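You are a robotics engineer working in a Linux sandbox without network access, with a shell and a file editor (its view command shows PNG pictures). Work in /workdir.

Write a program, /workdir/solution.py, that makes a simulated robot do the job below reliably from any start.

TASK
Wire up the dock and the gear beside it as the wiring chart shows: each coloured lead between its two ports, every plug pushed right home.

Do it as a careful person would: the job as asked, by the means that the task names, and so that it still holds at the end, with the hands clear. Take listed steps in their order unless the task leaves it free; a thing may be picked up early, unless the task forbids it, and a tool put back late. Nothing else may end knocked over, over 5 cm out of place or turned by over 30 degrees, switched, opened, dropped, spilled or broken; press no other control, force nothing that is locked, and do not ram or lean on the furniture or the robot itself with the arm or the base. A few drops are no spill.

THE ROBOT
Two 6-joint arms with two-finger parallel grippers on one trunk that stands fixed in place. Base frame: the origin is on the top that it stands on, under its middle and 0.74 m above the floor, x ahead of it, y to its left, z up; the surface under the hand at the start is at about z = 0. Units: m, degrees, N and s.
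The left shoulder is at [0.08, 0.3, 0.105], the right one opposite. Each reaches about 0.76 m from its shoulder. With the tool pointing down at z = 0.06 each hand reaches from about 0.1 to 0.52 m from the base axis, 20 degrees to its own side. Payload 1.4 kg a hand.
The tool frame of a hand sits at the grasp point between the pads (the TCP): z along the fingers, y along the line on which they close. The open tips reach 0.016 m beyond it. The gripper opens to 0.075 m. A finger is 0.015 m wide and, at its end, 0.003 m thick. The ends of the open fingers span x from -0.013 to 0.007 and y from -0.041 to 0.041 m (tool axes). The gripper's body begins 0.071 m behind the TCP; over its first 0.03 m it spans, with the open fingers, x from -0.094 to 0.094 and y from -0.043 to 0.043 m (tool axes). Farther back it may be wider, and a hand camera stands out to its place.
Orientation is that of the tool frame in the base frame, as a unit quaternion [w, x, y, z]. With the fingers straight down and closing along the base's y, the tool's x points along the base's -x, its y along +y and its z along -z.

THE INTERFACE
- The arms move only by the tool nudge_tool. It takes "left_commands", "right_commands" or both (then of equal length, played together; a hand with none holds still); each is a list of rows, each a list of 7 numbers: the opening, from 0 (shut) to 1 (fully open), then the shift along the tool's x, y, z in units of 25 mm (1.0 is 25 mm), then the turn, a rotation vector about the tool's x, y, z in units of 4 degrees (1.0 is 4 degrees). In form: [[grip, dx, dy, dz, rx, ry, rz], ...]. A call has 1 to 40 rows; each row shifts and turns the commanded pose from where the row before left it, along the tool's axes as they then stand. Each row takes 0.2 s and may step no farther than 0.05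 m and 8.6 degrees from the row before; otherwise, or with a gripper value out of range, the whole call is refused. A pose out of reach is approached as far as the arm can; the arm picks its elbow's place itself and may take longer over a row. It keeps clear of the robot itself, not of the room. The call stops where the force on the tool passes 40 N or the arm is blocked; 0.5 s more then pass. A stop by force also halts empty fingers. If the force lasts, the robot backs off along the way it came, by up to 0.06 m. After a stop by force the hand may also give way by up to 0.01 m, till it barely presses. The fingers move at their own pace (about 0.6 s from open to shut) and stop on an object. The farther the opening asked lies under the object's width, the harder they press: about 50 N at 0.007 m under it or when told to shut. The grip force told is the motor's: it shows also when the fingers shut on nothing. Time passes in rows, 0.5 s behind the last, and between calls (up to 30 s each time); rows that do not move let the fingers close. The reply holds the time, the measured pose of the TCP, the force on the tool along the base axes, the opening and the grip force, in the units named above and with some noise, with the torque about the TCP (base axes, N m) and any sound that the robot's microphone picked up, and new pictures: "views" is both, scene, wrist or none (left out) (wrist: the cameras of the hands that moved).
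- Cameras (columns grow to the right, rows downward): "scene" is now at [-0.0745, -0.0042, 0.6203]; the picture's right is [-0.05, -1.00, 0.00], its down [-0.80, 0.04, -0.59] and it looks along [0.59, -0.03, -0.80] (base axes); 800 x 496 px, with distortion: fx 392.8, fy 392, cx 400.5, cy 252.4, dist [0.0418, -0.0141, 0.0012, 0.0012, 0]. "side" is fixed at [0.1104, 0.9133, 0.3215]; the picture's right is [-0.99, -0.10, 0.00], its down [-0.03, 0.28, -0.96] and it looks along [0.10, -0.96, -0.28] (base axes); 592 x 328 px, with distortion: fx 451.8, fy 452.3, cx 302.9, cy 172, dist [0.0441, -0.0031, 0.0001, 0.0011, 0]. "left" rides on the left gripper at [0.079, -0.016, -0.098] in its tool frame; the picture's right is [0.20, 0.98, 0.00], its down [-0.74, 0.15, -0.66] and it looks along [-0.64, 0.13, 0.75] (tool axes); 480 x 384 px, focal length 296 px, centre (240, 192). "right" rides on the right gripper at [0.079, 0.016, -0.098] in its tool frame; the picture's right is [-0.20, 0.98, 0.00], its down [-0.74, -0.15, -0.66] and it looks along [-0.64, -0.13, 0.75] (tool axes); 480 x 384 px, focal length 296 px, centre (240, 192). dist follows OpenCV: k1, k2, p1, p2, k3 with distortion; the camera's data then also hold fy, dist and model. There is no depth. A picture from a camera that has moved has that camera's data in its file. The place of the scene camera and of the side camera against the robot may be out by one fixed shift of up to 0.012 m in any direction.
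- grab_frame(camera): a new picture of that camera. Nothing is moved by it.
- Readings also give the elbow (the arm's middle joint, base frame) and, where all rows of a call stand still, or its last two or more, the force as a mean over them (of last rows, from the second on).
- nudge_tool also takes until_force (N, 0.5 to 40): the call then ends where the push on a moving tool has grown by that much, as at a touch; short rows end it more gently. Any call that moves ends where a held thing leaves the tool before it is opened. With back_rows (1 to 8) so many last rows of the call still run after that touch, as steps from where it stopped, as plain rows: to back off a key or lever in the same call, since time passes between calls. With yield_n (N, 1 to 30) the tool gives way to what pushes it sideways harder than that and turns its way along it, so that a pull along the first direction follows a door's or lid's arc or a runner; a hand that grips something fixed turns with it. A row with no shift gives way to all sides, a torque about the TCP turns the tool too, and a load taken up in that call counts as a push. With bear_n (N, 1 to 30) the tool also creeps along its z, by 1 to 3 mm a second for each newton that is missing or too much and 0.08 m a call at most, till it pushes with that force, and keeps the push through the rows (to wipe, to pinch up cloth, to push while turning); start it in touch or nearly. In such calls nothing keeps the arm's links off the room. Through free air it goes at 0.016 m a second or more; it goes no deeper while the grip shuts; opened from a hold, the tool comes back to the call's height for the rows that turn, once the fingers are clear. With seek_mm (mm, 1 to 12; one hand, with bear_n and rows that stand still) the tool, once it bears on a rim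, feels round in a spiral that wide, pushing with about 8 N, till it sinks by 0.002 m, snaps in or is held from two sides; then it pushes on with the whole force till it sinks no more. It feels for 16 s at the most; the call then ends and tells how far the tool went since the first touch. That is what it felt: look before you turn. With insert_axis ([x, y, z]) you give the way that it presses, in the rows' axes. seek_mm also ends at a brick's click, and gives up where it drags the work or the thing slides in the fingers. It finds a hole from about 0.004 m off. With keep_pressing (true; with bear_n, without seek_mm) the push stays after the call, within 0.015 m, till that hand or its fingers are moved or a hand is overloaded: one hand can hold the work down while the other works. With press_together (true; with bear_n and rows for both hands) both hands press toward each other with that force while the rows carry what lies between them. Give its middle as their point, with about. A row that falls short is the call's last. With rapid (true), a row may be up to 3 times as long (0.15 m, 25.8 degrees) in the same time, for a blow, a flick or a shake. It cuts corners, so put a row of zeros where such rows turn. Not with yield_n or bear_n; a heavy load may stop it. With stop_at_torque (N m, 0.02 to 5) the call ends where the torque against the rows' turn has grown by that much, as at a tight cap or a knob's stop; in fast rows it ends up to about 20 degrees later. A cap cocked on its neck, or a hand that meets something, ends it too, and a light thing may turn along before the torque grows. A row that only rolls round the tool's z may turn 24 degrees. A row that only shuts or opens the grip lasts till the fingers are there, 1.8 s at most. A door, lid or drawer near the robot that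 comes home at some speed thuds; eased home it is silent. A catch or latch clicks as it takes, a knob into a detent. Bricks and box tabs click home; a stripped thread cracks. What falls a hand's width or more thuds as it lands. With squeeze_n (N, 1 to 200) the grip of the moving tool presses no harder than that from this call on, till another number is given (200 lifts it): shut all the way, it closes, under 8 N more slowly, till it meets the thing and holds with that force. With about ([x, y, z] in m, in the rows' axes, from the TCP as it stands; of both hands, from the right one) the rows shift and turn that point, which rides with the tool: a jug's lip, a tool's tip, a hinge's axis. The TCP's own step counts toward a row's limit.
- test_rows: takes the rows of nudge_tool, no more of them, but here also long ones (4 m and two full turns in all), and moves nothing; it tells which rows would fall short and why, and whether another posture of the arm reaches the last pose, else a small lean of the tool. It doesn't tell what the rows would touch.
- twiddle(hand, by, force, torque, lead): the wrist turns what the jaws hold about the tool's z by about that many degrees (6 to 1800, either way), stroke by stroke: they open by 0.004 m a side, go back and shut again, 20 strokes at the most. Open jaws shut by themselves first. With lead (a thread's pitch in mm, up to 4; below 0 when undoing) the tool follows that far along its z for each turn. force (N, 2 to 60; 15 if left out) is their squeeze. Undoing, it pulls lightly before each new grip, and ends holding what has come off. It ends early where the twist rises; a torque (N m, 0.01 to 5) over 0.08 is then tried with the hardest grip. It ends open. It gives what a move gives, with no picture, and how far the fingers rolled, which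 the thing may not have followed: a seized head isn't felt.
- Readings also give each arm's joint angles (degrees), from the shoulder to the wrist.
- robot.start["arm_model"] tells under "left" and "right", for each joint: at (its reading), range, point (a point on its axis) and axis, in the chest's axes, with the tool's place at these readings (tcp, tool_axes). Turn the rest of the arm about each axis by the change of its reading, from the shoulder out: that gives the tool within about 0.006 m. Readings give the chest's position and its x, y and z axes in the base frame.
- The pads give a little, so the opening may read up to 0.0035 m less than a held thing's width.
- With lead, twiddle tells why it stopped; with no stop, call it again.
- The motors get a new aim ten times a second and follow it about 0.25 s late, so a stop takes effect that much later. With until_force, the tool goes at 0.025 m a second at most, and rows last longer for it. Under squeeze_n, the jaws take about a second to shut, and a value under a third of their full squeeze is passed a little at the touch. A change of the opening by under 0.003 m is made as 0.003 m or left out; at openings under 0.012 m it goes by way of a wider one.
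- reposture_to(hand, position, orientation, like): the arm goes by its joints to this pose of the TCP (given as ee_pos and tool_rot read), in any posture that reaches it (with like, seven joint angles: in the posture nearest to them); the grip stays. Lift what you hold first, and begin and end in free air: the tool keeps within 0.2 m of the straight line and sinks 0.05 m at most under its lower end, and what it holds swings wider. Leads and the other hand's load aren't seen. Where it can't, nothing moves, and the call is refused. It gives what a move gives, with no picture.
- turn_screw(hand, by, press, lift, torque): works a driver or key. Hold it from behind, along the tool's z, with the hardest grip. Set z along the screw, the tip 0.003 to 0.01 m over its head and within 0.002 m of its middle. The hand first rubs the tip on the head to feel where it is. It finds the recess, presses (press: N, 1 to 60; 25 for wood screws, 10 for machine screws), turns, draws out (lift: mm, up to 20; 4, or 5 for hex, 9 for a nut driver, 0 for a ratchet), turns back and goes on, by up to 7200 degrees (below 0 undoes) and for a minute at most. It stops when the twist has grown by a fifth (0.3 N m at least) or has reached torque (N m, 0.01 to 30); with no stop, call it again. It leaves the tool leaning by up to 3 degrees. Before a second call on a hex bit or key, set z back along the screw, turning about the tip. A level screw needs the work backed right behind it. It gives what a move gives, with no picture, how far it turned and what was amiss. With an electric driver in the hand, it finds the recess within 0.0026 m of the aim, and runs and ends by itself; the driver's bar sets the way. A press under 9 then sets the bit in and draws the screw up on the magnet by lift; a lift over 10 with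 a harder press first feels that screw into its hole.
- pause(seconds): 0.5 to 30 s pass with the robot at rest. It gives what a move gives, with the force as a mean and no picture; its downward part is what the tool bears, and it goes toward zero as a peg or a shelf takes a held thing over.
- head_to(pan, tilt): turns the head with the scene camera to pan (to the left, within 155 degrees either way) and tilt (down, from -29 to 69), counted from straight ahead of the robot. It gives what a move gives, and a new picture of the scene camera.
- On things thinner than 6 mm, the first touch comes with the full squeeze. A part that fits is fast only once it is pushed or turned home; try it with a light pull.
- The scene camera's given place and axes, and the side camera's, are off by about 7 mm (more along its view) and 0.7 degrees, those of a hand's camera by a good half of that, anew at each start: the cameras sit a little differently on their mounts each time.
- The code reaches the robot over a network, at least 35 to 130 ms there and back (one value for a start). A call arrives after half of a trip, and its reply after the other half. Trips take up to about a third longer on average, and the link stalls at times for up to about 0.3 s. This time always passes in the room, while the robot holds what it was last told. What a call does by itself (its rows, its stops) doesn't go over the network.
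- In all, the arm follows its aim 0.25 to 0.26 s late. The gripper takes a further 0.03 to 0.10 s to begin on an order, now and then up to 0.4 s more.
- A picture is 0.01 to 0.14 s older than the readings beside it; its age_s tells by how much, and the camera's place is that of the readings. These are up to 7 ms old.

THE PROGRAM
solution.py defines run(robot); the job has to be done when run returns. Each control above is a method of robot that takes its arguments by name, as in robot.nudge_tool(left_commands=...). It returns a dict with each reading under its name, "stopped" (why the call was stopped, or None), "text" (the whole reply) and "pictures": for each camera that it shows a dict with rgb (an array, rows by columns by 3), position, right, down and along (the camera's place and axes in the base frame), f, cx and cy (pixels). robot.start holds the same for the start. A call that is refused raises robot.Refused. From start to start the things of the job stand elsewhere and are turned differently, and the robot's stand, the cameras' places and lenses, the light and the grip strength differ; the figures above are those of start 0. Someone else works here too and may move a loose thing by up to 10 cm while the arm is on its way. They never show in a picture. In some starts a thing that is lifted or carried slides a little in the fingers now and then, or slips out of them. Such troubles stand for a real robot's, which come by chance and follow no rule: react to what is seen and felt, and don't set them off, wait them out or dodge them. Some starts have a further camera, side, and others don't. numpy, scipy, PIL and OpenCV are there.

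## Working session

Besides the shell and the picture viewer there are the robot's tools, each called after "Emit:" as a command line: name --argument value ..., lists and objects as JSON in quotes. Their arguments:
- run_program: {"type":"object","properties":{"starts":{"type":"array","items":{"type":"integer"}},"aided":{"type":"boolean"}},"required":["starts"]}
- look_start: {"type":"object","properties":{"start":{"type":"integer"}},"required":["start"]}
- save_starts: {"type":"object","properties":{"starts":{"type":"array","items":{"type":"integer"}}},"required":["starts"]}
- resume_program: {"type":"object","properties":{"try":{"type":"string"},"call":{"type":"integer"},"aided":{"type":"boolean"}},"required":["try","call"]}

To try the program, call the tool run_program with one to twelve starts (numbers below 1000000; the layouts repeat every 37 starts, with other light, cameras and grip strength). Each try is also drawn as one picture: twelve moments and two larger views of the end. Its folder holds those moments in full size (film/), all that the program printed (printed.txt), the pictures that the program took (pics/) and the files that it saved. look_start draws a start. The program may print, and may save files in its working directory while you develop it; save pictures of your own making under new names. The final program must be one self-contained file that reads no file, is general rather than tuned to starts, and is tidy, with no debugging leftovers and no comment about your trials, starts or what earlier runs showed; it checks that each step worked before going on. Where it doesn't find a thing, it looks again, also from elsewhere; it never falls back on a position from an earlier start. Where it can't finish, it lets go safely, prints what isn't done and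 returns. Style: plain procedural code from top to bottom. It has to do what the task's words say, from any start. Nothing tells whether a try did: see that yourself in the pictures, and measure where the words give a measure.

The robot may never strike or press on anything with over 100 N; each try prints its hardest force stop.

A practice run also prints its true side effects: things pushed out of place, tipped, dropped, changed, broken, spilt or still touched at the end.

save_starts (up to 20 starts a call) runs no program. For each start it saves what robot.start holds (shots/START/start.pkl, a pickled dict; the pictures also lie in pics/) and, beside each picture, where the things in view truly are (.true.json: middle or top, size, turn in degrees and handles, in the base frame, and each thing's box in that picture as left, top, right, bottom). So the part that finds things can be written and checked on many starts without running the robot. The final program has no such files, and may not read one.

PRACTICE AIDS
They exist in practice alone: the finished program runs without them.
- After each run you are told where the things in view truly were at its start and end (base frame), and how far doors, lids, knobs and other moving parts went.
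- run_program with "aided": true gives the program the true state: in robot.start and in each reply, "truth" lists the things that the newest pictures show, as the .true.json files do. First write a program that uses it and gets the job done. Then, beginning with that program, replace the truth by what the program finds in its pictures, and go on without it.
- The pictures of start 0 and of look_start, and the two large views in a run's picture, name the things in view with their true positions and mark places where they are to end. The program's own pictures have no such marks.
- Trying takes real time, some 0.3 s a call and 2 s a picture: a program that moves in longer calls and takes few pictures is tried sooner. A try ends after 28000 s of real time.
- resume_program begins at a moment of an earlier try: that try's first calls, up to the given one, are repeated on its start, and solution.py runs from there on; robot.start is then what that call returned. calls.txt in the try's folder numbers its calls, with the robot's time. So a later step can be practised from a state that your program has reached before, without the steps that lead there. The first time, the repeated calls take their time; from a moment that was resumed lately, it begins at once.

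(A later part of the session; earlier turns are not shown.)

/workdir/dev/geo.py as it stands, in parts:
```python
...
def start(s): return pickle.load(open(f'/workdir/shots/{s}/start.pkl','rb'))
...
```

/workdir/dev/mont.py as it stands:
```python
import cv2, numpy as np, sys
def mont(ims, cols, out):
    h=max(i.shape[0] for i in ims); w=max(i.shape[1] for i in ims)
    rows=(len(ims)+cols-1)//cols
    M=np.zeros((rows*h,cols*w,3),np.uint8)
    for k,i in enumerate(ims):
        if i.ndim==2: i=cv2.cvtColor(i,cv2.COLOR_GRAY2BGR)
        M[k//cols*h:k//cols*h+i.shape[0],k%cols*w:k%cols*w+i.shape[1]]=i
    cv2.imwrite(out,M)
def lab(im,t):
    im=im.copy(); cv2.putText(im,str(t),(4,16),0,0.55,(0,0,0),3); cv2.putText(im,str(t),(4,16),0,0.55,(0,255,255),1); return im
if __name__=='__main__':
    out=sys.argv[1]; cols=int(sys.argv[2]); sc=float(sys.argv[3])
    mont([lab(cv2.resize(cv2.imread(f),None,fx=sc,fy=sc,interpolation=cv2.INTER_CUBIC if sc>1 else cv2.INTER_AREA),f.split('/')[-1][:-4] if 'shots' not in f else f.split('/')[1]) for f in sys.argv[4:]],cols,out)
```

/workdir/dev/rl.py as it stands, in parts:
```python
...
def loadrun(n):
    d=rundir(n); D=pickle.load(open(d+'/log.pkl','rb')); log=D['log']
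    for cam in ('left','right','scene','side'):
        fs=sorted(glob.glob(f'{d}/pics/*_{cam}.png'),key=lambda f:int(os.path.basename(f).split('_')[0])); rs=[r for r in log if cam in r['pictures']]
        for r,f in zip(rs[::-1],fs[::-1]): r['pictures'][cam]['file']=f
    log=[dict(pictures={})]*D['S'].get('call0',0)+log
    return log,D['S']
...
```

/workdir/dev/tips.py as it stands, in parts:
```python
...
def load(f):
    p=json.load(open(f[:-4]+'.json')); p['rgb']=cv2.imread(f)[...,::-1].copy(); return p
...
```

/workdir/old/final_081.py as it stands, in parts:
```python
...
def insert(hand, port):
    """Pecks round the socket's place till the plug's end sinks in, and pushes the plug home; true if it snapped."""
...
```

```bash
cd /workdir; grep -n ">>" runs/083_*/dbg.txt | cut -c1-260 | head -40; for n in 498 512 513 524 525 532; do echo $n $(cat runs/082_start301/pics/${n}_left.json); done; cat src/d_row.py | sed -n 1,45p
cat > solution.py <<'E'
def run(robot):
    print(robot.start['text'])
E
```

```text
runs/083_start271/dbg.txt:161:554    >> stopped in row 1 (right hand): the held thing left the tool; the commanded pose is now the measured one
runs/083_start295/dbg.txt:139:484    >> stopped in row 1 (left hand): the arm was blocked (hand on something outside); the commanded pose is now the measured one
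runs/083_start295/dbg.txt:141:497    >> stopped in row 1 (left hand): the force on the tool passed its limit at 40 N (the readings are from after the stop); the commanded pose is now the measured one
runs/083_start295/dbg.txt:142:499    >> stopped in row 1 (left hand): the arm was blocked (hand on something outside); the commanded pose is now the measured one
runs/083_start295/dbg.txt:145:511    >> stopped in row 1 (left hand): the force on the tool passed its limit at 40 N (the readings are from after the stop); the commanded pose is now the measured one
runs/083_start295/dbg.txt:146:513    >> stopped in row 1 (left hand): the force on the tool passed its limit at 40 N (the readings are from after the stop); the commanded pose is now the measured one
runs/083_start295/dbg.txt:150:518    >> stopped in row 2 (left hand): the force on the tool passed its limit at 40 N (the readings are from after the stop); the commanded pose is now the measured one
runs/083_start297/dbg.txt:32:148    >> heard: pop
runs/083_start297/dbg.txt:35:151    >> right hand out of reach, approached as far as the arm can: row 10 (row 10: joint 4 at its end (1 is at the shoulder); short by 0.008 m and 2.0 degrees)
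runs/083_start297/dbg.txt:107:375    >> heard: pop
runs/083_start297/dbg.txt:114:407    >> stopped in row 1 (right hand): the force on the tool passed its limit at 40 N (the readings are from after the stop); the commanded pose is now the measured one
runs/083_start297/dbg.txt:117:420    >> stopped in row 1 (right hand): the force on the tool passed its limit at 40 N (the readings are from after the stop); the commanded pose is now the measured one
runs/083_start298/dbg.txt:51:212    >> stopped in row 1 (right hand): the force on the tool passed its limit at 42 N (the readings are from after the stop); the commanded pose is now the measured one
runs/083_start298/dbg.txt:52:213    >> stopped in row 3 (right hand): the force on the tool passed its limit at 44 N (the readings are from after the stop); the commanded pose is now the measured one
runs/083_start298/dbg.txt:147:547    >> heard: pop
runs/083_start298/dbg.txt:150:550    >> left hand out of reach, approached as far as the arm can: row 8 (row 8: joint 4 at its end (1 is at the shoulder); short by 0.008 m and 2.0 degrees)
runs/083_start298/dbg.txt:187:664    >> stopped in row 1 (left hand): the arm was blocked; the commanded pose is now the measured one
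runs/083_start298/dbg.txt:188:665    >> stopped in row 4 (left hand): the arm was blocked; the commanded pose is now the measured one
runs/083_start298/dbg.txt:190:678    >> stopped in row 1 (left hand): the arm was blocked; the commanded pose is now the measured one
runs/083_start301/dbg.txt:126:432    >> heard: pop
runs/083_start301/dbg.txt:129:435    >> left hand out of reach, approached as far as the arm can: row 9 (row 9: joint 4 at its end (1 is at the shoulder); short by 0.004 m and 1.0 degrees)
runs/083_start301/dbg.txt:150:487    >> stopped in row 1 (left hand): the force on the tool passed its limit at 40 N (the readings are from after the stop); the commanded pose is now the measured one
498 {"position": [0.2991, 0.4641, 0.146], "right": [-0.203, 0.9767, -0.0707], "down": [0.4109, 0.1505, 0.8991], "along": [0.8888, 0.1535, -0.4319], "f": 296.1, "cx": 240.0, "cy": 192.0, "age_s": 0.042}
512 {"position": [0.3501, 0.5406, 0.1627], "right": [0.246, 0.9686, -0.0357], "down": [0.5675, -0.114, 0.8155], "along": [0.7858, -0.2209, -0.5777], "f": 296.1, "cx": 240.0, "cy": 192.0, "age_s": 0.042}
513 {"position": [0.3507, 0.4321, 0.1469], "right": [-0.627, 0.7788, -0.0178], "down": [0.4927, 0.4142, 0.7652], "along": [0.6033, 0.471, -0.6434], "f": 296.1, "cx": 240.0, "cy": 192.0, "age_s": 0.017}
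524 {"position": [0.4591, 0.3803, 0.1441], "right": [-0.9914, -0.1282, -0.0256], "down": [-0.0997, 0.614, 0.783], "along": [-0.0847, 0.7788, -0.6215], "f": 296.1, "cx": 240.0, "cy": 192.0, "age_s": 0.017}
525 {"position": [0.364, 0.3931, 0.1443], "right": [-0.9877, 0.1564, 0.0051], "down": [0.1019, 0.6184, 0.7792], "along": [0.1188, 0.7701, -0.6268], "f": 296.1, "cx": 240.0, "cy": 192.0, "age_s": 0.036}
532 {"position": [0.4353, 0.4013, 0.1428], "right": [-0.9081, -0.4188, -0.0092], "down": [-0.2671, 0.562, 0.7828], "along": [-0.3226, 0.7134, -0.6221], "f": 296.1, "cx": 240.0, "cy": 192.0, "age_s": 0.041}


# ---------------------------------------------------------------- the device fronts: lettering and sockets

FONT = {  # advance and pen strokes of each letter, for a cap height of 10
    'I': (4.0, [[2, 0, 2, 10]]),
    'N': (10.5, [[1.9, 0, 1.9, 10, 2.2, 10, 8.2, 0, 8.6, 0, 8.6, 10]]),
    'U': (10.5, [[1.9, 10, 1.9, 3.6, 2.8, 1.4, 5.2, .7, 7.6, 1.4, 8.5, 3.6, 8.5, 10]]),
    'S': (9.7, [[7.8, 7.8, 6.9, 9, 4.8, 9.3, 2.6, 8.8, 1.9, 7.3, 2.9, 5.8, 6.9, 4.5, 8.1, 2.9, 7.3, 1.2, 4.8, .7, 2.4, 1.2, 1.5, 2.4]]),
    'B': (10.5, [[2, 5.2, 6.5, 5.2, 8.3, 4.4, 8.8, 2.9, 8.2, 1.4, 6.3, .8, 2, .8, 2, 9.2, 6, 9.2, 7.6, 8.7, 8.1, 7.4, 7.6, 6, 6, 5.2]]),
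    'A': (10.5, [[1.4, 0, 5.2, 10, 9.1, 0], [2.7, 3.3, 7.8, 3.3]]),
    'D': (10.5, [[2, .8, 2, 9.2, 5, 9.2, 7.5, 8.3, 8.8, 6, 8.8, 4, 7.5, 1.7, 5, .8, 2, .8]]),
    'O': (11.3, [[5.6, .7, 3.1, 1.5, 1.7, 3.8, 1.7, 6.2, 3.1, 8.5, 5.6, 9.3, 8.2, 8.5, 9.6, 6.2, 9.6, 3.8, 8.2, 1.5, 5.6, .7]]),
    'L': (8.9, [[2, 10, 2, .8, 7.6, .8]]),
    'C': (10.5, [[8.8, 7.5, 7.7, 8.8, 5.6, 9.3, 3.2, 8.6, 1.7, 6.2, 1.7, 3.8, 3.2, 1.4, 5.6, .7, 7.8, 1.3, 9, 2.8]]),
    'V': (9.7, [[1.2, 10, 4.8, 0, 8.5, 10]]),
    '1': (8.1, [[1.7, 7.8, 4.4, 9.5, 4.4, .7], [1.7, .7, 7, .7]]),
    '2': (8.1, [[1.6, 7.6, 2.4, 9, 4.1, 9.3, 5.8, 8.8, 6.4, 7.2, 5.5, 5.4, 2.6, 3, 1.4, .8, 6.8, .8]]),
    '9': (8.1, [[6.4, 6, 5.4, 4.5, 3.8, 4.1, 2.1, 4.8, 1.5, 6.7, 2.2, 8.7, 3.9, 9.3, 5.8, 8.5, 6.6, 5.2, 5.8, 1.6, 3.9, .7, 1.9, 1.7]]),
    ' ': (4.0, [])}
DEVICES = {  # left edge, right edge, height, depth, shade
    'speaker': (.3675, .2925, .13, .08, 50), 'label maker': (.2625, .1575, .095, .085, 190), 'dock': (.1275, -.1275, .061, .08, 90),
    'drive': (-.159, -.205, .1, .09, 50), 'router': (-.235, -.355, .061, .08, 190), 'power unit': (-.385, -.49, .065, .08, 50)}
PORTS = [  # device, label, kind, place along the row, cap height of the label
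    ('speaker', 'IN', 'audio', .330, .0099), ('label maker', 'USB', 'usb', .210, .0094), ('dock', 'AUDIO', 'audio', .100, .00836),
    ('dock', 'USB 1', 'usb', .050, .0091), ('dock', 'USB 2', 'usb', 0., .0091), ('dock', 'LAN', 'lan', -.050, .0097),
    ('dock', 'DC', 'dc', -.100, .0094), ('drive', 'USB', 'usb', -.1822, .0094), ('router', 'LAN', 'lan', -.2673, .0097),
    ('router', 'DC', 'dc', -.3233, .0094), ('power unit', '19 V', 'dc', -.4115, .0095), ('power unit', '12 V', 'dc', -.4635, .0095)]
PORT_Z, LABEL_Z, FACE_X = .030, .05115, .0007
HOLE = {'audio': (.0044, .0044), 'usb': (.0128, .0054), 'lan': (.0126, .009), 'dc': (.0064, .0064)}
RES = .0004


def make_marks():
    """A place and a picture for each letter and each socket of the fronts."""
    marks, k = [], 8 / RES
    for n, (device, text, kind, y, cap) in enumerate(PORTS):
        shade, s = DEVICES[device][4], cap / 10
        edges = np.cumsum([0] + [FONT[c][0] for c in text])
        left = y + .0002 + s * edges[-1] / 2
        sheet = np.zeros((int(.02 * k), int(.06 * k)), np.uint8)
        for c, e in zip(text, edges):
            for line in FONT[c][1]:
                points = np.reshape(line, (-1, 2)) + [e, -5]
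                cv2.polylines(sheet, [np.int32(points * [s * k, -s * k] + [.006 * k, .01 * k])], False, 255, int(1.85 * s * k))
```

```bash
cd /workdir; grep -n -B3 -A3 ">>" runs/083_*/dbg.txt | grep -v peck | cut -c1-230 | sed 's#runs/083_start##; s#/dbg.txt##' | head -90
```

```text
271-158-543 look_closely right -> black [-314.5 -153.7    6.5] yaw 94.3 pitch 0.0 roll 0.0 sure 1.03 clutter 0 t 804 
271-159-547 take right 0.0254 -> 0.0134 off [-1.4  0.7  3. ] F [ 4. -0.  7.] t 813 
271-160-550 carry right 0.0254 -> True  t 817 
271:161:554    >> stopped in row 1 (right hand): the held thing left the tool; the commanded pose is now the measured one
271-162-554 take_in_two_grips right 0.0254 -> 0.0000 [-243.5 -217.7    6.5] yaw 54.0 pitch 0.0 roll 0.0 off [1.2 9.  7.2] t 822 
271-163-558 look_closely right -> black [-278.9 -201.4    6.5] yaw 93.5 pitch 0.0 roll 0.0 sure 0.95 clutter 0 t 832 
271-164-562 take right 0.0240 -> 0.0119 off [0.2 0.1 0.7] F [ 1. -3.  3.] t 842 
--
295:139:484    >> stopped in row 1 (left hand): the arm was blocked (hand on something outside); the commanded pose is now the measured one
295-140-486   push False [ 9.6 -0.3  4. ] [12.4  0.2  4.3] [15.8  0.4  4.9] [16.6  1.3  5. ] [17.1  1.7  5.2] [17.2  1.5  5.3] [17.2  1.3  5.5] [12.1 -0.1  2.9]STOP [11.7 -0.3  3.5] [11.5 -0.2  3. ]
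295:141:497    >> stopped in row 1 (left hand): the force on the tool passed its limit at 40 N (the readings are from after the stop); the commanded pose is now the measured one
295:142:499    >> stopped in row 1 (left hand): the arm was blocked (hand on something outside); the commanded pose is now the measured one
295-143-501   push False [13.   0.2  2.3] [14.7  0.8  2.8] [15.4  1.3  2.7] [16.3  1.6  3.3] [17.2  2.   3.5] [11.6  0.2  1. ]STOP [16.7  2.   3.9] [11.5  0.   1.1]STOP [11.6 -0.3  1.4] [11.3 -0.2  0.8]
295-144-501 push_anew left 2 0.0115 -> False  t 699 
295:145:511    >> stopped in row 1 (left hand): the force on the tool passed its limit at 40 N (the readings are from after the stop); the commanded pose is now the measured one
295:146:513    >> stopped in row 1 (left hand): the force on the tool passed its limit at 40 N (the readings are from after the stop); the commanded pose is now the measured one
295-147-516   push False [13.4  0.4  1.3] [14.2  0.8  1.3] [15.1  1.1  1.8] [15.9  1.5  2.2] [11.   0.1  0.2]STOP [16.2  1.3  2.8] [11.6  0.2  0.5]STOP [14.6  0.8  2.1] [11.9  0.3  0.3] [11.  -0.2  0.1]
295-148-516 push_anew left 2 0.0113 -> False  t 715 
295-149-517 plug_in left green 2 -> False  t 717 
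295:150:518    >> stopped in row 2 (left hand): the force on the tool passed its limit at 40 N (the readings are from after the stop); the commanded pose is now the measured one
295-151-522 put_away left 2 -> None  t 728 
295-152-530 look_closely left -> green [-143.2  100.9    6. ] yaw -51.0 pitch 0.0 roll 0.0 sure 0.76 clutter 0 t 746 
295-153-534 take left 0.0230 -> 0.0108 off [-0.7 -0.4 -0.1] F [-3.  1.  4.] t 752 
--
297-29-138   feel [-9.7  2.6  4.3] [ 2.7 -0.1 11.6] [ 3.4 -1.2 12.6] [ 4.1 -0.3 13.7] [ 1.5  0.6 13.9] True
297-30-139   sight True [0.1 0.2 0.1]
297:32:148    >> heard: pop
297-33-149   push True [4.7 0.9 3.3] [7.7 0.4 3.8] [12.8  0.4  4. ] [14.7  0.9  4.4] [6.  0.5 0.2] [-73.8  11.2 -23.5] [-167.7   17.2    5. ]
297-34-149 plug_in right black 10 -> True  t 239 
297:35:151    >> right hand out of reach, approached as far as the arm can: row 10 (row 10: joint 4 at its end (1 is at the shoulder); short by 0.008 m and 2.0 degrees)
297-36-153 look_at_port 10 -> inf  t 247 
297-37-154 look_at_port 10 True -> inf  t 248 
297-38-162 look_at_port 9 -> 0.0002  t 265 
--
297-104-368 choose_plug -> yellow [-212.4    0.9    7. ] yaw 116.3 pitch 0.0 roll 0.0 sure 0.97 [8] t 593 
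297-105-369 look_closely right -> yellow [-208.5   -1.6    7. ] yaw 117.5 pitch 0.0 roll 0.0 sure 1.04 clutter 0 t 599 
297-106-373 take right 0.0270 -> 0.0150 off [ 0.5  0.3 -0. ] F [-0.  1.  2.] t 606 
297:107:375    >> heard: pop
297-108-376 rear_rise right yellow -> -0.0004 tilt 45.1 tcp in plug [-26.9   0.   10.2] t 612 
297-109-378   sight True [ 0.1  0.1 -0.5]
297-110-382   feel [-12.4  -1.2   1.4] [-0.8  0.5 11.1] [ 1.9  1.5 13.6] [ 2.7  0.7 14.5] [-1.3  1.1 15.2] True
297-111-383   sight True [-0.2  0.3  0.1]
297-113-396   push False [ 5.2 -1.   2.5] [ 7.8 -1.2  3.1] [11.1 -1.6  3.6] [13.4 -1.4  3.7] [14.9 -1.4  4.2] [15.3 -1.5  4.2] [15.6 -1.8  4.1] [13.8 -1.5  2.5] [11.2 -0.6  0.9] [10.4  0.5  0.6]
297:114:407    >> stopped in row 1 (right hand): the force on the tool passed its limit at 40 N (the readings are from after the stop); the commanded pose is now the measured one
297-115-411   push False [12.6 -0.9  1.2] [14.  -1.   1.4] [14.7 -1.4  2. ] [15.4 -1.3  2.4] [15.8 -1.4  2.4] [12.2 -0.9 -0.3]STOP [15.8 -1.1  4. ] [15.1 -1.1  2.3] [12.5 -1.1 -0. ] [11.6 -0.7 -0.8]
297-116-411 push_anew right 8 0.0104 -> False  t 651 
297:117:420    >> stopped in row 1 (right hand): the force on the tool passed its limit at 40 N (the readings are from after the stop); the commanded pose is now the measured one
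297-118-424   push True [13.5 -1.1  1.4] [14.2 -1.3  1.6] [15.1 -1.4  2.4] [12.4 -0.7 -0.2]STOP [16.6 -1.2  3.7] [15.4 -1.2  1.5] [13.1 -0.6 -0.2] [12.1 -0.4 -1. ]
297-119-424 push_anew right 8 0.0116 -> True  t 666 
297-120-424 plug_in right yellow 8 -> True  t 666 
--
298-49-210   push False [ 5.6 -5.9  2.9] [ 7.2 -6.6  3.7] [ 9.2 -7.5  5.7] [12.7 -8.7  7.7]
298-50-211 plug_in right black 6 -> False  t 316 
298:51:212    >> stopped in row 1 (right hand): the force on the tool passed its limit at 42 N (the readings are from after the stop); the commanded pose is now the measured one
298:52:213    >> stopped in row 3 (right hand): the force on the tool passed its limit at 44 N (the readings are from after the stop); the commanded pose is now the measured one
298-53-217 put_away right 6 -> None  t 323 
298-54-226 look_closely left -> None None t 347 
298-55-231 choose_plug -> yellow [-212.2  -63.7    7. ] yaw 74.9 pitch 0.0 roll 0.0 sure 0.91 [8] t 355 
--
298:147:547    >> heard: pop
298-148-548   push True [10.   1.1  3.3] [12.6  1.5  3.1] [17.2  1.6  3.7] [19.   2.2  4.6] [10.  -0.6  0.1] [-75.8   7.8 -25. ] [-170.5   14.8    9.8]
298-149-548 plug_in left green 2 -> True  t 797 
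298:150:550    >> left hand out of reach, approached as far as the arm can: row 8 (row 8: joint 4 at its end (1 is at the shoulder); short by 0.008 m and 2.0 degrees)
298-151-552 look_at_port 2 -> inf  t 804 
298-152-553 look_at_port 2 True -> inf  t 806 
298-153-561 look_at_port 1 -> 0.0002  t 823 
--
298:187:664    >> stopped in row 1 (left hand): the arm was blocked; the commanded pose is now the measured one
298:188:665    >> stopped in row 4 (left hand): the arm was blocked; the commanded pose is now the measured one
298-189-668   push False [8.6 0.5 7.1] [9.5 0.8 7.3] [10.6  0.9  7.3] [11.8  1.2  8. ] [12.5  1.4  7.9] [8.1 0.4 5.6]STOP [8.2 0.3 5.5]STOP [11.2  1.2  7.6] [8.9 0.9 5.6] [7.7 0.6 5.2]
298:190:678    >> stopped in row 1 (left hand): the arm was blocked; the commanded pose is now the measured one
298-191-680   push True [10.9  1.5  1.7] [15.5  1.7  2.4] [18.8  2.2  2.9] [20.3  2.9  4.2] [15.5  1.3  0.7]STOP [15.1  0.7  1.2] [14.4 -0.4  0.2]
298-192-680 push_anew left 2 0.0077 -> True  t 990 
298-193-680 plug_in left green 2 -> True  t 990 
--
301-123-422   feel [-7.3  1.3  4.9] [ 3.6 -0.7 11.2] [ 4.4 -0.4 11.1] [ 5.3 -0.4 11.8] [ 0.1 -0.8 11.4] True
301-124-423   sight True [-0.   0.  -0.2]
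301:126:432    >> heard: pop
301-127-433   push True [9.4 0.8 3.5] [11.9  1.8  3.5] [17.   1.6  4. ] [19.5  2.4  5. ] [ 9.6 -1.2 -0.8] [-72.4  10.2 -22.9] [-167.8   19.4    5.1]
301-128-433 plug_in left green 2 -> True  t 669 
301:129:435    >> left hand out of reach, approached as far as the arm can: row 9 (row 9: joint 4 at its end (1 is at the shoulder); short by 0.004 m and 1.0 degrees)
301-130-437 look_at_port 2 -> inf  t 676 
301-131-438 look_at_port 2 True -> inf  t 678 
301-132-446 look_at_port 1 -> 0.0001  t 697 
--
301-147-478   feel [-10.1  -1.5   2.6] [ 0.5  0.7 12.6] [ 1.2  1.1 12.7] [ 1.8  1.2 14.1] [-0.4  1.3 14.8] True
301-148-479   sight True [ 0.1 -0.4  0.2]
301:150:487    >> stopped in row 1 (left hand): the force on the tool passed its limit at 40 N (the readings are from after the stop); the commanded pose is now the measured one
301-151-490   push True [ 3.7 -0.3  1.8] [ 7.1 -0.2  2.5] [12.2 -0.3  3.1] [17.4 -1.1  3.8] [15.  -0.8  0.4]STOP [16.6 -1.   3.1] [14.8 -0.6  1.4] [14.1 -0.3  0.7]
301-152-490 plug_in left green 0 -> True  t 769 
```

Emit:
resume_program --try "082_start301" --call 482

```text
start 301: the program ran to its end; ended at 656 s after 0 calls; force stops 0; side effects: none; picture: runs/084_start301/film.png
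truly, at the start (base frame, m): green lead middle [0.415, 0.372, 0.003]; green plug middle [0.444, 0.504, 0.006], turned -3.0 degrees; green plug middle [0.495, 0.493, 0.006], turned -3.0 degrees; blue lead middle [0.22, 0.174, 0.003]; blue plug middle [0.206, 0.32, 0.006], turned -4.0 degrees; blue plug middle [0.257, 0.308, 0.006], turned -4.0 degrees; red lead middle [0.32, -0.06, 0.004]; red plug middle [0.379, 0.07, 0.006], turned -28.0 degrees; red plug middle [0.415, 0.043, 0.006], turned -35.0 degrees; yellow lead middle [0.288, -0.014, 0.004]; yellow plug middle [0.27, 0.134, 0.007], turned -2.0 degrees; yellow plug middle [0.321, 0.123, 0.007], turned -6.0 degrees; black lead middle [0.241, -0.333, 0.003]; black plug middle [0.244, -0.186, 0.007], turned -11.0 degrees; black plug middle [0.294, -0.204, 0.007], turned -11.0 degrees; purple lead middle [0.355, -0.329, 0.003]
truly, at the end (base frame, m): green lead middle [0.375, 0.372, 0.004]; green plug middle [0.374, 0.503, 0.007], turned 16.0 degrees; green plug middle [0.389, 0.513, 0.006], turned 14.0 degrees; blue lead middle [0.32, 0.187, 0.012]; blue plug middle [0.455, 0.275, 0.03], turned -90.0 degrees; blue plug middle [0.455, 0.115, 0.03], turned -90.0 degrees; red lead middle [0.329, -0.059, 0.012]; red plug middle [0.455, 0.065, 0.03], turned -90.0 degrees; red plug middle [0.455, -0.117, 0.03], turned -90.0 degrees; yellow lead middle [0.326, -0.09, 0.014]; yellow plug middle [0.458, 0.015, 0.03], turned -90.0 degrees; yellow plug middle [0.458, -0.202, 0.03], turned -90.0 degrees; black lead middle [0.339, -0.193, 0.013]; black plug middle [0.456, -0.035, 0.03], turned -90.0 degrees; black plug middle [0.456, -0.346, 0.03], turned -90.0 degrees; purple lead middle [0.319, -0.327, 0.012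]
time: 656.1
left_ee_pos: [0.378, 0.4881, 0.0618]
left_tool_rot: [0.06, -0.567, 0.819, 0.067]
left_contact_force: [6.2, 3.2, 0.4]
left_mean force: [4.76, 2.26, 0.56]
left_moment: [-0.03, 0.08, 0.04]
left_width: 0.0749
left_gripper_force: 0.0
left_joint angles: [-31.1, 24.1, 0.0, 88.6, 60.9, 98.0, 37.8]
left_elbow: [0.1698, 0.366, 0.346]
right_ee_pos: [0.2382, -0.3482, 0.355]
right_tool_rot: [0.435, 0.12, 0.891, -0.058]
right_contact_force: [0.7, 0.2, -0.5]
right_mean force: [-0.29, -0.05, -0.22]
right_moment: [0.03, -0.01, -0.07]
right_width: 0.0749
right_gripper_force: 0.0
right_joint angles: [-14.9, -31.9, 0.0, 79.9, 80.0, 90.2, 0.3]
right_elbow: [-0.056, -0.269, 0.329]
left joints allow a turn about the tool's z of: [160.0, -80.0]
chest position: [0.0001, -0.0001, 0.105]
chest axes: [[1.0, 0.0, 0.0], [0.0, 1.0, 0.0], [0.0, 0.0, 1.0]]
head pan, tilt: [0.4, 60.0]
```

```bash
cd /workdir; cat runs/084_*/printed.txt | cut -c1-400; python3 - <<'E'
import sys; sys.path.insert(0,'dev')
from rl import *
np.set_printoptions(precision=1,suppress=True,linewidth=200)
for run,h,a,b in (('83_297','right',142,152),('83_301','left',427,436)):
    log,S=loadrun(run)
    for i in range(a,b):
        r=log[i]
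        print(i,r['time'],'aim',np.degrees(r['aim'][h]),'q',np.array(r[h+'_joint angles'])[[0,1,3,4,5,6]],np.array(r[h+'_ee_pos'])*1000,r[h+'_contact_force'],r[h+'_width'])
    print(log[b-4]['text'])
E
echo; for r in runs/07[0-9]_* runs/08[0-3]_*; do [ -f $r/dbg.txt ] && echo -n "$(basename $r):$(grep -cE 'push (True|False).*\[ *-[0-9]{2,3}\.' $r/dbg.txt) "; done; diff <(cat src/[a-w]_*.py) old/final_081.py | head
```

```text
time: 656.1
left_ee_pos: [0.378, 0.4881, 0.0618]
left_tool_rot: [0.06, -0.567, 0.819, 0.067]
left_contact_force: [6.2, 3.2, 0.4]
left_mean force: [4.76, 2.26, 0.56]
left_moment: [-0.03, 0.08, 0.04]
left_width: 0.0749
left_gripper_force: 0.0
left_joint angles: [-31.1, 24.1, 0.0, 88.6, 60.9, 98.0, 37.8]
left_elbow: [0.1698, 0.366, 0.346]
right_ee_pos: [0.2382, -0.3482, 0.355]
right_tool_rot: [0.435, 0.12, 0.891, -0.058]
right_contact_force: [0.7, 0.2, -0.5]
right_mean force: [-0.29, -0.05, -0.22]
right_moment: [0.03, -0.01, -0.07]
right_width: 0.0749
right_gripper_force: 0.0
right_joint angles: [-14.9, -31.9, 0.0, 79.9, 80.0, 90.2, 0.3]
right_elbow: [-0.056, -0.269, 0.329]
left joints allow a turn about the tool's z of: [160.0, -80.0]
chest position: [0.0001, -0.0001, 0.105]
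chest axes: [[1.0, 0.0, 0.0], [0.0, 1.0, 0.0], [0.0, 0.0, 1.0]]
head pan, tilt: [0.4, 60.0]
142 231.8 aim [-18.3   3.9 122.3  19.3  78.3 -18.3] q [-18.3   4.  122.5  27.2  80.6 -18.3] [ 387.  -394.1   36.5] [-9.0, -1.8, 1.1] 0.0118
143 232.7 aim [-18.    3.6 122.5  16.5  77.9 -17.9] q [-18.1   3.8 122.6  26.6  80.8 -18.3] [ 389.6 -393.8   38.5] [-9.5, -1.5, -0.5] 0.0118
144 233.5 aim [-17.8   4.1 121.8  13.5  77.2 -17.8] q [-18.    4.2 122.2  26.3  80.7 -18.3] [ 392.6 -394.4   38.7] [-18.2, 0.7, -4.4] 0.0118
145 234.4 aim [-17.5   4.7 121.   10.5  76.4 -17.6] q [-17.8   4.9 121.6  25.7  80.7 -18.2] [ 397.6 -394.3   38.5] [-23.2, 0.4, -2.4] 0.0118
146 235.2 aim [-17.1   5.6 119.4   3.6  74.6 -17.4] q [-17.6   5.4 120.8  26.2  80.8 -17.7] [ 399.5 -393.7   39.1] [-36.1, -0.4, 5.0] 0.0118
147 237.0 aim [-17.1   6.1 119.5  11.6  77.  -17.3] q [-17.5   5.2 121.1  27.9  82.  -17. ] [ 390.9 -393.4   36.4] [6.7, -2.6, 3.5] 0.0118
148 238.0 aim [-18.    4.  122.5  22.5  79.8 -17.8] q [-18.1   3.6 123.3  43.5  85.3 -16.5] [ 314.3 -382.2   25.1] [4.6, -1.1, -0.6] 0.0118
149 239.3 aim [-24.2 -12.  137.3  28.   77.7 -23.3] q [-24.  -14.6 132.1  57.4  85.9 -20.1] [ 222.1 -375.6   57.1] [2.3, 0.5, 0.0] 0.0118
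150 240.6 aim [-24.2 -12.  137.3  28.   77.7 -23.3] q [-24.1 -14.8 132.1  58.2  85.8 -20.6] [ 218.7 -374.5   57.5] [3.9, 0.4, 1.0] 0.0208
151 243.3 aim [-25.  -17.2 124.8  68.1  85.7 -21.5] q [-21.8 -12.6 118.1  87.   90.7 -15.3] [ 167.4 -357.5  129.8] [-2.0, 0.5, -2.6] 0.0208
time: 238.0
left_ee_pos: [0.2387, 0.3482, 0.3557]
left_tool_rot: [0.435, -0.119, 0.89, 0.058]
left_contact_force: [-0.1, 0.2, 0.4]
left_moment: [0.0, 0.03, -0.03]
left_width: 0.0749
left_gripper_force: 0.1
left_joint angles: [-14.9, -31.8, 0.0, 79.8, 80.0, 90.3, 0.3]
left_elbow: [-0.0551, 0.2689, 0.329]
right_ee_pos: [0.3143, -0.3822, 0.0251]
right_tool_rot: [0.093, 0.012, 0.996, 0.014]
right_contact_force: [4.6, -1.1, -0.6]
right_moment: [0.04, -0.12, 0.07]
right_width: 0.0118
right_gripper_force: 59.8
right_joint angles: [-18.1, 3.6, 0.0, 123.3, 43.5, 85.3, -16.5]
right_elbow: [0.0951, -0.3109, 0.3692]
right joints allow a turn about the tool's z of: [140.0, -100.0]
chest position: [0.0, 0.0001, 0.1051]
chest axes: [[1.0, 0.0, 0.0], [0.0, 1.0, 0.0], [0.0, 0.0, 1.0]]
head pan, tilt: [-3.6, 59.9]
heard: pop
427 662.6 aim [ 22.3  14.  109.5  18.  106.   20.2] q [ 22.9  14.5 109.9  26.9 103.4  20.6] [438.4 165.6  42.3] [-11.5, 2.2, -6.1] 0.0108
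428 663.5 aim [ 22.   14.8 108.3  15.2 106.9  20. ] q [ 22.5  14.9 109.3  27.1 103.   20.6] [441.  166.5  42.3] [-21.5, 1.2, -3.5] 0.0108
429 664.3 aim [ 21.7  15.3 107.5  12.4 107.9  19.8] q [ 22.2  15.4 108.8  26.5 103.   20.4] [446.  166.2  42.5] [-23.0, 1.9, -6.7] 0.0108
430 665.4 aim [ 21.2  16.1 105.8   5.7 110.2  19.5] q [ 21.9  16.2 107.1  28.  102.6  19.9] [448.6 167.2  44. ] [-33.7, 1.1, -2.4] 0.0108
431 666.9 aim [ 21.3  16.7 105.7  13.7 107.2  19.4] q [ 22.2  16.4 107.1  30.  101.2  19.5] [439.1 164.7  40.1] [0.9, 0.7, 1.8] 0.0108
432 667.9 aim [ 22.4  14.5 109.2  24.  103.6  20.1] q [ 23.1  13.9 110.2  44.8  96.8  18.7] [362.  177.7  29.6] [4.0, -1.3, -0.4] 0.0108
433 669.2 aim [ 28.6  -0.4 126.1  26.4 105.4  25.6] q [ 28.2  -3.1 121.5  55.   95.7  21.8] [269.1 188.3  61. ] [2.3, -1.0, 1.1] 0.0108
434 670.6 aim [ 28.6  -0.4 126.1  26.4 105.4  25.6] q [ 28.3  -3.2 121.6  55.5  95.7  22.4] [266.4 188.9  60.5] [3.5, -2.4, 0.6] 0.0199
435 673.1 aim [ 29.   -5.7 114.8  64.9  95.9  23.2] q [ 26.1  -0.6 105.9  86.8  89.7  15.8] [213.6 210.4 136.2] [-3.9, 0.8, -2.7] 0.0199
time: 667.9
left_ee_pos: [0.362, 0.1777, 0.0296]
left_tool_rot: [0.112, 0.033, 0.993, 0.021]
left_contact_force: [4.0, -1.3, -0.4]
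left_moment: [0.0, -0.09, 0.05]
left_width: 0.0108
left_gripper_force: 56.5
left_joint angles: [23.1, 13.9, 0.0, 110.2, 44.8, 96.8, 18.7]
left_elbow: [0.137, 0.267, 0.3613]
right_ee_pos: [0.2387, -0.348, 0.3548]
right_tool_rot: [0.436, 0.119, 0.89, -0.057]
right_contact_force: [0.4, 0.4, -2.7]
right_moment: [0.02, -0.06, -0.01]
right_width: 0.0749
right_gripper_force: 0.1
right_joint angles: [-15.1, -32.0, 0.0, 80.1, 79.7, 90.0, 0.1]
right_elbow: [-0.0559, -0.2689, 0.3288]
left joints allow a turn about the tool's z of: [140.0, -100.0]
chest position: [0.0001, -0.0001, 0.105]
chest axes: [[1.0, 0.0, 0.0], [0.0, 1.0, 0.0], [0.0, 0.0, 1.0]]
head pan, tilt: [0.4, 60.0]
heard: pop

070_start239:1 071_start246:0 071_start247:0 071_start248:0 071_start249:0 071_start250:1 071_start251:0 071_start252:0 071_start253:0 071_start254:0 071_start255:0 071_start256:0 071_start257:0 074_start239:0 074_start249:0 074_start250:0 074_start291:0 074_start7:0 077_start266:0 078_start266:0 079_start266:0 080_start266:0 083_start271:0 083_start276:0 083_start295:0 083_start297:1 083_start298:1 083_start301:1 
```

Emit:
resume_program --try "082_start301" --call 655

```text
start 301: the program ran to its end; ended at 957 s after 0 calls; force stops 1, the hardest at 176 N; side effects: none; picture: runs/085_start301/film.png
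truly, at the start (base frame, m): green lead middle [0.415, 0.372, 0.003]; green plug middle [0.444, 0.504, 0.006], turned -3.0 degrees; green plug middle [0.495, 0.493, 0.006], turned -3.0 degrees; blue lead middle [0.22, 0.174, 0.003]; blue plug middle [0.206, 0.32, 0.006], turned -4.0 degrees; blue plug middle [0.257, 0.308, 0.006], turned -4.0 degrees; red lead middle [0.32, -0.06, 0.004]; red plug middle [0.379, 0.07, 0.006], turned -28.0 degrees; red plug middle [0.415, 0.043, 0.006], turned -35.0 degrees; yellow lead middle [0.288, -0.014, 0.004]; yellow plug middle [0.27, 0.134, 0.007], turned -2.0 degrees; yellow plug middle [0.321, 0.123, 0.007], turned -6.0 degrees; black lead middle [0.241, -0.333, 0.003]; black plug middle [0.244, -0.186, 0.007], turned -11.0 degrees; black plug middle [0.294, -0.204, 0.007], turned -11.0 degrees; purple lead middle [0.355, -0.329, 0.003]
truly, at the end (base frame, m): green lead middle [0.327, 0.149, 0.015]; green plug middle [0.251, 0.255, 0.007], turned 74.0 degrees; green plug middle [0.458, 0.164, 0.03], turned -89.0 degrees; blue lead middle [0.32, 0.187, 0.011]; blue plug middle [0.455, 0.275, 0.03], turned -89.0 degrees; blue plug middle [0.455, 0.115, 0.03], turned -90.0 degrees; red lead middle [0.329, -0.059, 0.012]; red plug middle [0.455, 0.065, 0.03], turned -90.0 degrees; red plug middle [0.455, -0.117, 0.03], turned -90.0 degrees; yellow lead middle [0.326, -0.09, 0.014]; yellow plug middle [0.458, 0.015, 0.03], turned -90.0 degrees; yellow plug middle [0.458, -0.202, 0.03], turned -90.0 degrees; black lead middle [0.339, -0.193, 0.013]; black plug middle [0.456, -0.035, 0.03], turned -90.0 degrees; black plug middle [0.456, -0.346, 0.03], turned -90.0 degrees; purple lead middle [0.319, -0.327, 0.012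]
time: 957.0
left_ee_pos: [0.2398, 0.3471, 0.3561]
left_tool_rot: [0.441, -0.117, 0.888, 0.057]
left_contact_force: [-0.4, 1.9, -4.2]
left_moment: [-0.01, -0.1, 0.0]
left_width: 0.0746
left_gripper_force: 0.2
left_joint angles: [-14.5, -32.3, 0.0, 80.4, 79.1, 90.3, 0.4]
left_elbow: [-0.0569, 0.27, 0.328]
right_ee_pos: [0.2391, -0.3488, 0.3566]
right_tool_rot: [0.44, 0.121, 0.888, -0.056]
right_contact_force: [0.4, 1.4, 2.0]
right_moment: [0.03, -0.06, -0.07]
right_width: 0.0749
right_gripper_force: 0.1
right_joint angles: [-15.8, -32.1, 0.0, 80.0, 79.4, 89.4, 0.0]
right_elbow: [-0.056, -0.267, 0.3291]
chest position: [0.0001, -0.0001, 0.105]
chest axes: [[1.0, 0.0, 0.0], [0.0, 1.0, 0.0], [0.0, 0.0, 1.0]]
head pan, tilt: [0.4, 60.0]
stops so far: 1, the hardest at 176 N
```

```bash
cd /workdir; python3 - <<'E'
import sys; sys.path.insert(0,'dev')
from rl import *
np.set_printoptions(precision=1,suppress=True,linewidth=200)
def odd(t): return [l for l in t.split('\n') if not l.startswith(('left_','right_','chest','head','time'))]
log,S=loadrun('83_297')
for i in (146,147): print(i,odd(log[i]['text']),log[i]['stopped'],[k for k in log[i] if not k.startswith(('left_','right_'))])
# long calls while pressing
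for d in sorted(glob.glob('runs/083_*')+glob.glob('runs/071_*')+glob.glob('runs/074_*')):
    D=pickle.load(open(d+'/log.pkl','rb')); L=D['log']
    for i in range(2,len(L)-2):
        for h in ('left','right'):
            f0,f1=[np.linalg.norm(L[j][h+'_contact_force']) for j in (i-1,i)]
            lag=[np.degrees(np.abs(np.radians(L[j][h+'_joint angles'])[[0,1,3,4,5,6]]-L[j]['aim'][h]).max()) for j in (i,i+1,i+2)]
            if lag[0]>7 and f1<12 and not L[i]['stopped'] and min(lag)>7 and f0>12: print(d[5:],i,h,'F %.0f -> %.0f'%(f0,f1),'dt %.1f'%(L[i]['time']-L[i-1]['time']),np.array(lag),odd(L[i]['text'])[1:])
E
awk '{d=$2-p; p=$2; if ($1<=460) printf "%s:%.1f%s ", $1,d,substr($4,1,1)=="n"?"":substr($4,1,1)}' runs/082_start301/calls.txt | cut -c1-10 ; sed -n 1,60p src/k_ready.py | grep -n -A22 "def park"
```

```text
146 ["right joints allow a turn about the tool's z of: [140.0, -100.0]"] None ['stopped', 'text', 'time', "right joints allow a turn about the tool's z of", 'chest position', 'chest axes', 'head pan, tilt', 'pictures', 'state', 'nfix', 'aim']
147 ["right joints allow a turn about the tool's z of: [140.0, -100.0]"] None ['stopped', 'text', 'time', "right joints allow a turn about the tool's z of", 'chest position', 'chest axes', 'head pan, tilt', 'pictures', 'state', 'nfix', 'aim']
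071_start248 84 right F 17 -> 10 dt 0.8 [ 7.5  9.3 11. ] []
071_start250 245 left F 13 -> 11 dt 0.8 [ 9.1 11.8 14.3] []
071_start250 426 left F 35 -> 4 dt 1.6 [16.5 18.5 28. ] []
071_start252 93 right F 13 -> 11 dt 0.8 [ 8.7 10.9 13.2] []
071_start252 370 right F 13 -> 7 dt 0.8 [ 7.1  8.4 11. ] []
071_start254 281 left F 16 -> 9 dt 0.8 [ 7.2  8.9 11. ] []
071_start254 447 left F 14 -> 10 dt 0.8 [ 8.3 10.9 13.4] ['stops so far: 1']
071_start257 453 left F 13 -> 7 dt 0.8 [ 9.2 12.2 14.6] ['stops so far: 1, the hardest at 40 N']
071_start257 523 left F 15 -> 12 dt 0.9 [10.6 12.9 14.8] ['stops so far: 2, the hardest at 40 N']
083_start271 152 right F 13 -> 9 dt 0.8 [ 8.  10.5 12.2] []
083_start271 585 right F 13 -> 5 dt 0.8 [ 7.2  9.  11.5] []
083_start276 340 left F 13 -> 9 dt 0.8 [ 7.7 10.  12.1] []
083_start295 182 right F 14 -> 12 dt 0.8 [11.4 13.9 16.2] []
083_start295 389 left F 13 -> 11 dt 0.7 [ 8.8 11.  13.5] []
083_start297 147 right F 36 -> 8 dt 1.8 [16.3 21.  29.4] []
083_start297 633 left F 13 -> 10 dt 0.8 [ 8.8 11.3 13.6] ['stops so far: 2, the hardest at 40 N']
083_start298 453 left F 12 -> 4 dt 0.8 [ 9.7 12.  14.5] ['stops so far: 2, the hardest at 44 N']
083_start298 546 left F 36 -> 11 dt 1.6 [16.1 21.4 31.3] ['stops so far: 2, the hardest at 44 N']
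083_start301 116 right F 13 -> 8 dt 0.8 [ 9.  11.2 13.7] []
083_start301 431 left F 34 -> 2 dt 1.5 [16.3 20.8 28.6] []
1:2.4r 2:0
9:def park(hand, variant=0):
10-    """Raises the arm out of the scene camera's view as far as the room lets it."""
11-    for bearing, lean, elbow in PARKS[variant % 3] + PARKS[0]:
12-        q = np.radians([-bearing, lean, elbow, 80, 90, 0])
13-        if np.abs(q - S['aim'][hand]).max() < .02:
14-            return True
15-        if clearance(hand, q, OPEN) > .012 and travel(hand, q, OPEN):
16-            anchor(hand)
17-            return True
18-    return False
19-
20-
21-def look_round(pan, tilt):
22-    """A picture from the scene camera, and that camera's pose."""
23-    pic = note(S['robot'].head_to(pan=float(pan), tilt=float(tilt)))['pictures']['scene']
24-    return pic, S['base'] @ camera_read(pic)
25-
26-
27-def row_bearing():
28-    return heading(apply(inv(S['base']), [0, -.05, 0]))
29-
30-
31-def locate_row():
```

Emit:
resume_program --try "082_start301" --call 515

```text
start 301: the program ran to its end; ended at 713 s after 0 calls; force stops 0; side effects: none; picture: runs/086_start301/film.png
truly, at the start (base frame, m): green lead middle [0.415, 0.372, 0.003]; green plug middle [0.444, 0.504, 0.006], turned -3.0 degrees; green plug middle [0.495, 0.493, 0.006], turned -3.0 degrees; blue lead middle [0.22, 0.174, 0.003]; blue plug middle [0.206, 0.32, 0.006], turned -4.0 degrees; blue plug middle [0.257, 0.308, 0.006], turned -4.0 degrees; red lead middle [0.32, -0.06, 0.004]; red plug middle [0.379, 0.07, 0.006], turned -28.0 degrees; red plug middle [0.415, 0.043, 0.006], turned -35.0 degrees; yellow lead middle [0.288, -0.014, 0.004]; yellow plug middle [0.27, 0.134, 0.007], turned -2.0 degrees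; yellow plug middle [0.321, 0.123, 0.007], turned -6.0 degrees; black lead middle [0.241, -0.333, 0.003]; black plug middle [0.244, -0.186, 0.007], turned -11.0 degrees; black plug middle [0.294, -0.204, 0.007], turned -11.0 degrees; purple lead middle [0.355, -0.329, 0.003]
truly, at the end (base frame, m): green lead middle [0.334, 0.249, 0.003]; green plug middle [0.386, 0.366, 0.006], turned -15.0 degrees; green plug middle [0.402, 0.381, 0.006], turned -11.0 degrees; blue lead middle [0.32, 0.188, 0.012]; blue plug middle [0.455, 0.275, 0.03], turned -90.0 degrees; blue plug middle [0.455, 0.115, 0.03], turned -90.0 degrees; red lead middle [0.329, -0.059, 0.012]; red plug middle [0.455, 0.065, 0.03], turned -90.0 degrees; red plug middle [0.455, -0.117, 0.03], turned -90.0 degrees; yellow lead middle [0.326, -0.09, 0.014]; yellow plug middle [0.458, 0.015, 0.03], turned -90.0 degrees; yellow plug middle [0.458, -0.202, 0.03], turned -90.0 degrees; black lead middle [0.339, -0.193, 0.013]; black plug middle [0.456, -0.035, 0.03], turned -90.0 degrees; black plug middle [0.456, -0.346, 0.03], turned -90.0 degrees; purple lead middle [0.319, -0.327, 0.012]
time: 713.0
left_ee_pos: [0.0087, 0.5892, 0.1608]
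left_tool_rot: [-0.027, 0.767, -0.64, -0.04]
left_contact_force: [1.8, -4.8, -3.6]
left_moment: [0.05, 0.04, 0.06]
left_width: 0.0749
left_gripper_force: 0.2
left_joint angles: [-99.8, 9.9, 0.0, 85.0, 79.6, 90.6, 0.5]
left_elbow: [0.0491, 0.364, 0.365]
right_ee_pos: [0.2141, -0.1707, 0.2545]
right_tool_rot: [0.247, -0.325, 0.909, 0.09]
right_contact_force: [-1.0, -1.0, -2.3]
right_moment: [0.07, -0.03, -0.05]
right_width: 0.0749
right_gripper_force: 0.1
right_joint angles: [40.0, -25.1, 0.0, 95.2, 79.6, 90.2, 0.6]
right_elbow: [-0.011, -0.359, 0.3441]
chest position: [0.0001, -0.0001, 0.105]
chest axes: [[1.0, 0.0, 0.0], [0.0, 1.0, 0.0], [0.0, 0.0, 1.0]]
head pan, tilt: [15.3, 56.0]
```

Emit:
resume_program --try "082_start301" --call 609

```text
start 301: the program ran to its end; ended at 898 s after 0 calls; force stops 1, the hardest at 176 N; side effects: ow green lead b is still touched; picture: runs/087_start301/film.png
truly, at the start (base frame, m): green lead middle [0.415, 0.372, 0.003]; green plug middle [0.444, 0.504, 0.006], turned -3.0 degrees; green plug middle [0.495, 0.493, 0.006], turned -3.0 degrees; blue lead middle [0.22, 0.174, 0.003]; blue plug middle [0.206, 0.32, 0.006], turned -4.0 degrees; blue plug middle [0.257, 0.308, 0.006], turned -4.0 degrees; red lead middle [0.32, -0.06, 0.004]; red plug middle [0.379, 0.07, 0.006], turned -28.0 degrees; red plug middle [0.415, 0.043, 0.006], turned -35.0 degrees; yellow lead middle [0.288, -0.014, 0.004]; yellow plug middle [0.27, 0.134, 0.007], turned -2.0 degrees; yellow plug middle [0.321, 0.123, 0.007], turned -6.0 degrees; black lead middle [0.241, -0.333, 0.003]; black plug middle [0.244, -0.186, 0.007], turned -11.0 degrees; black plug middle [0.294, -0.204, 0.007], turned -11.0 degrees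; purple lead middle [0.355, -0.329, 0.003]
truly, at the end (base frame, m): green lead middle [0.27, 0.143, 0.025]; green plug middle [0.203, 0.248, 0.006], turned 77.0 degrees; green plug middle [0.385, 0.166, 0.051], turned -88.0 degrees; blue lead middle [0.32, 0.187, 0.012]; blue plug middle [0.455, 0.275, 0.03], turned -89.0 degrees; blue plug middle [0.455, 0.115, 0.03], turned -90.0 degrees; red lead middle [0.329, -0.059, 0.012]; red plug middle [0.455, 0.065, 0.03], turned -90.0 degrees; red plug middle [0.455, -0.117, 0.03], turned -90.0 degrees; yellow lead middle [0.326, -0.09, 0.014]; yellow plug middle [0.458, 0.015, 0.03], turned -90.0 degrees; yellow plug middle [0.458, -0.202, 0.03], turned -90.0 degrees; black lead middle [0.339, -0.193, 0.013]; black plug middle [0.456, -0.035, 0.03], turned -90.0 degrees; black plug middle [0.456, -0.346, 0.03], turned -90.0 degrees; purple lead middle [0.319, -0.327, 0.012]
time: 897.5
left_ee_pos: [0.2383, 0.3471, 0.3553]
left_tool_rot: [0.436, -0.116, 0.891, 0.055]
left_contact_force: [0.4, 1.3, 0.6]
left_moment: [0.0, -0.04, -0.03]
left_width: 0.0746
left_gripper_force: 0.2
left_joint angles: [-15.1, -32.0, 0.0, 80.0, 79.9, 89.6, -0.2]
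left_elbow: [-0.0559, 0.269, 0.329]
right_ee_pos: [0.3649, 0.1785, 0.0767]
right_tool_rot: [0.346, 0.011, 0.938, 0.029]
right_contact_force: [-4.1, -9.7, -1.5]
right_moment: [0.08, 0.03, 0.06]
right_width: 0.0108
right_gripper_force: 56.6
right_joint angles: [63.8, 60.1, 0.0, 29.2, 67.3, 124.2, 57.9]
right_elbow: [0.17, -0.077, 0.2371]
chest position: [0.0001, -0.0001, 0.105]
chest axes: [[1.0, 0.0, 0.0], [0.0, 1.0, 0.0], [0.0, 0.0, 1.0]]
head pan, tilt: [0.4, 60.0]
stops so far: 1, the hardest at 176 N
```

```bash
cd /workdir; for n in 532 542 552 553 554 566 576 585 587 588 596 606 607 608 617 618 700; do echo $n $(cut -c1-60 runs/082_start301/pics/${n}_left.json); done; python3 - <<'E'
import cv2,numpy as np
d='runs/082_start301/pics/'
names='587_left 588_left 593_scene 596_left 606_left 607_left 608_left 613_scene 617_left 618_left 629_right 635_right 646_scene 649_right 655_right 658_right 663_right 700_left 703_scene 717_left'.split()
ims=[]
for n in names:
    im=cv2.resize(cv2.imread(d+n+'.png'),(300,240)); cv2.putText(im,n,(5,15),0,.5,(255,255,255),1); ims.append(im)
cv2.imwrite('v/a.png',np.vstack([np.hstack(ims[i:i+5]) for i in range(0,20,5)]))
E
```

```text
532 {"position": [0.4353, 0.4013, 0.1428], "right": [-0.9081, -0
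542 {"position": [0.3471, 0.3161, 0.1483], "right": [-0.9963, 0.
552 {"position": [0.3968, 0.2571, 0.1432], "right": [-0.946, -0.
553 {"position": [0.2838, 0.2699, 0.1573], "right": [-0.7377, 0.
554 {"position": [0.2425, 0.2809, 0.1496], "right": [-0.2099, 0.
566 {"position": [0.23, 0.0576, 0.1522], "right": [-0.9612, 0.27
576 {"position": [0.261, 0.0856, 0.1294], "right": [-0.9435, 0.3
585 {"position": [0.1994, 0.0036, 0.1316], "right": [-0.8749, 0.
587 {"position": [0.231, 0.2177, 0.1355], "right": [0.9517, 0.30
588 {"position": [0.1923, 0.2123, 0.1345], "right": [0.2904, 0.9
596 {"position": [0.2941, 0.2026, 0.1363], "right": [0.942, -0.3
606 {"position": [0.2008, 0.081, 0.1357], "right": [0.9199, -0.3
607 {"position": [0.1655, 0.1579, 0.1445], "right": [0.9973, -0.
608 {"position": [0.119, 0.1349, 0.1336], "right": [0.8124, 0.58
617 {"position": [0.0906, -0.0237, 0.1535], "right": [-0.5932, 0
618 {"position": [0.1621, -0.0236, 0.1343], "right": [-0.795, 0.
700 {"position": [0.3056, 0.1485, 0.1661], "right": [-0.196, 0.9
```

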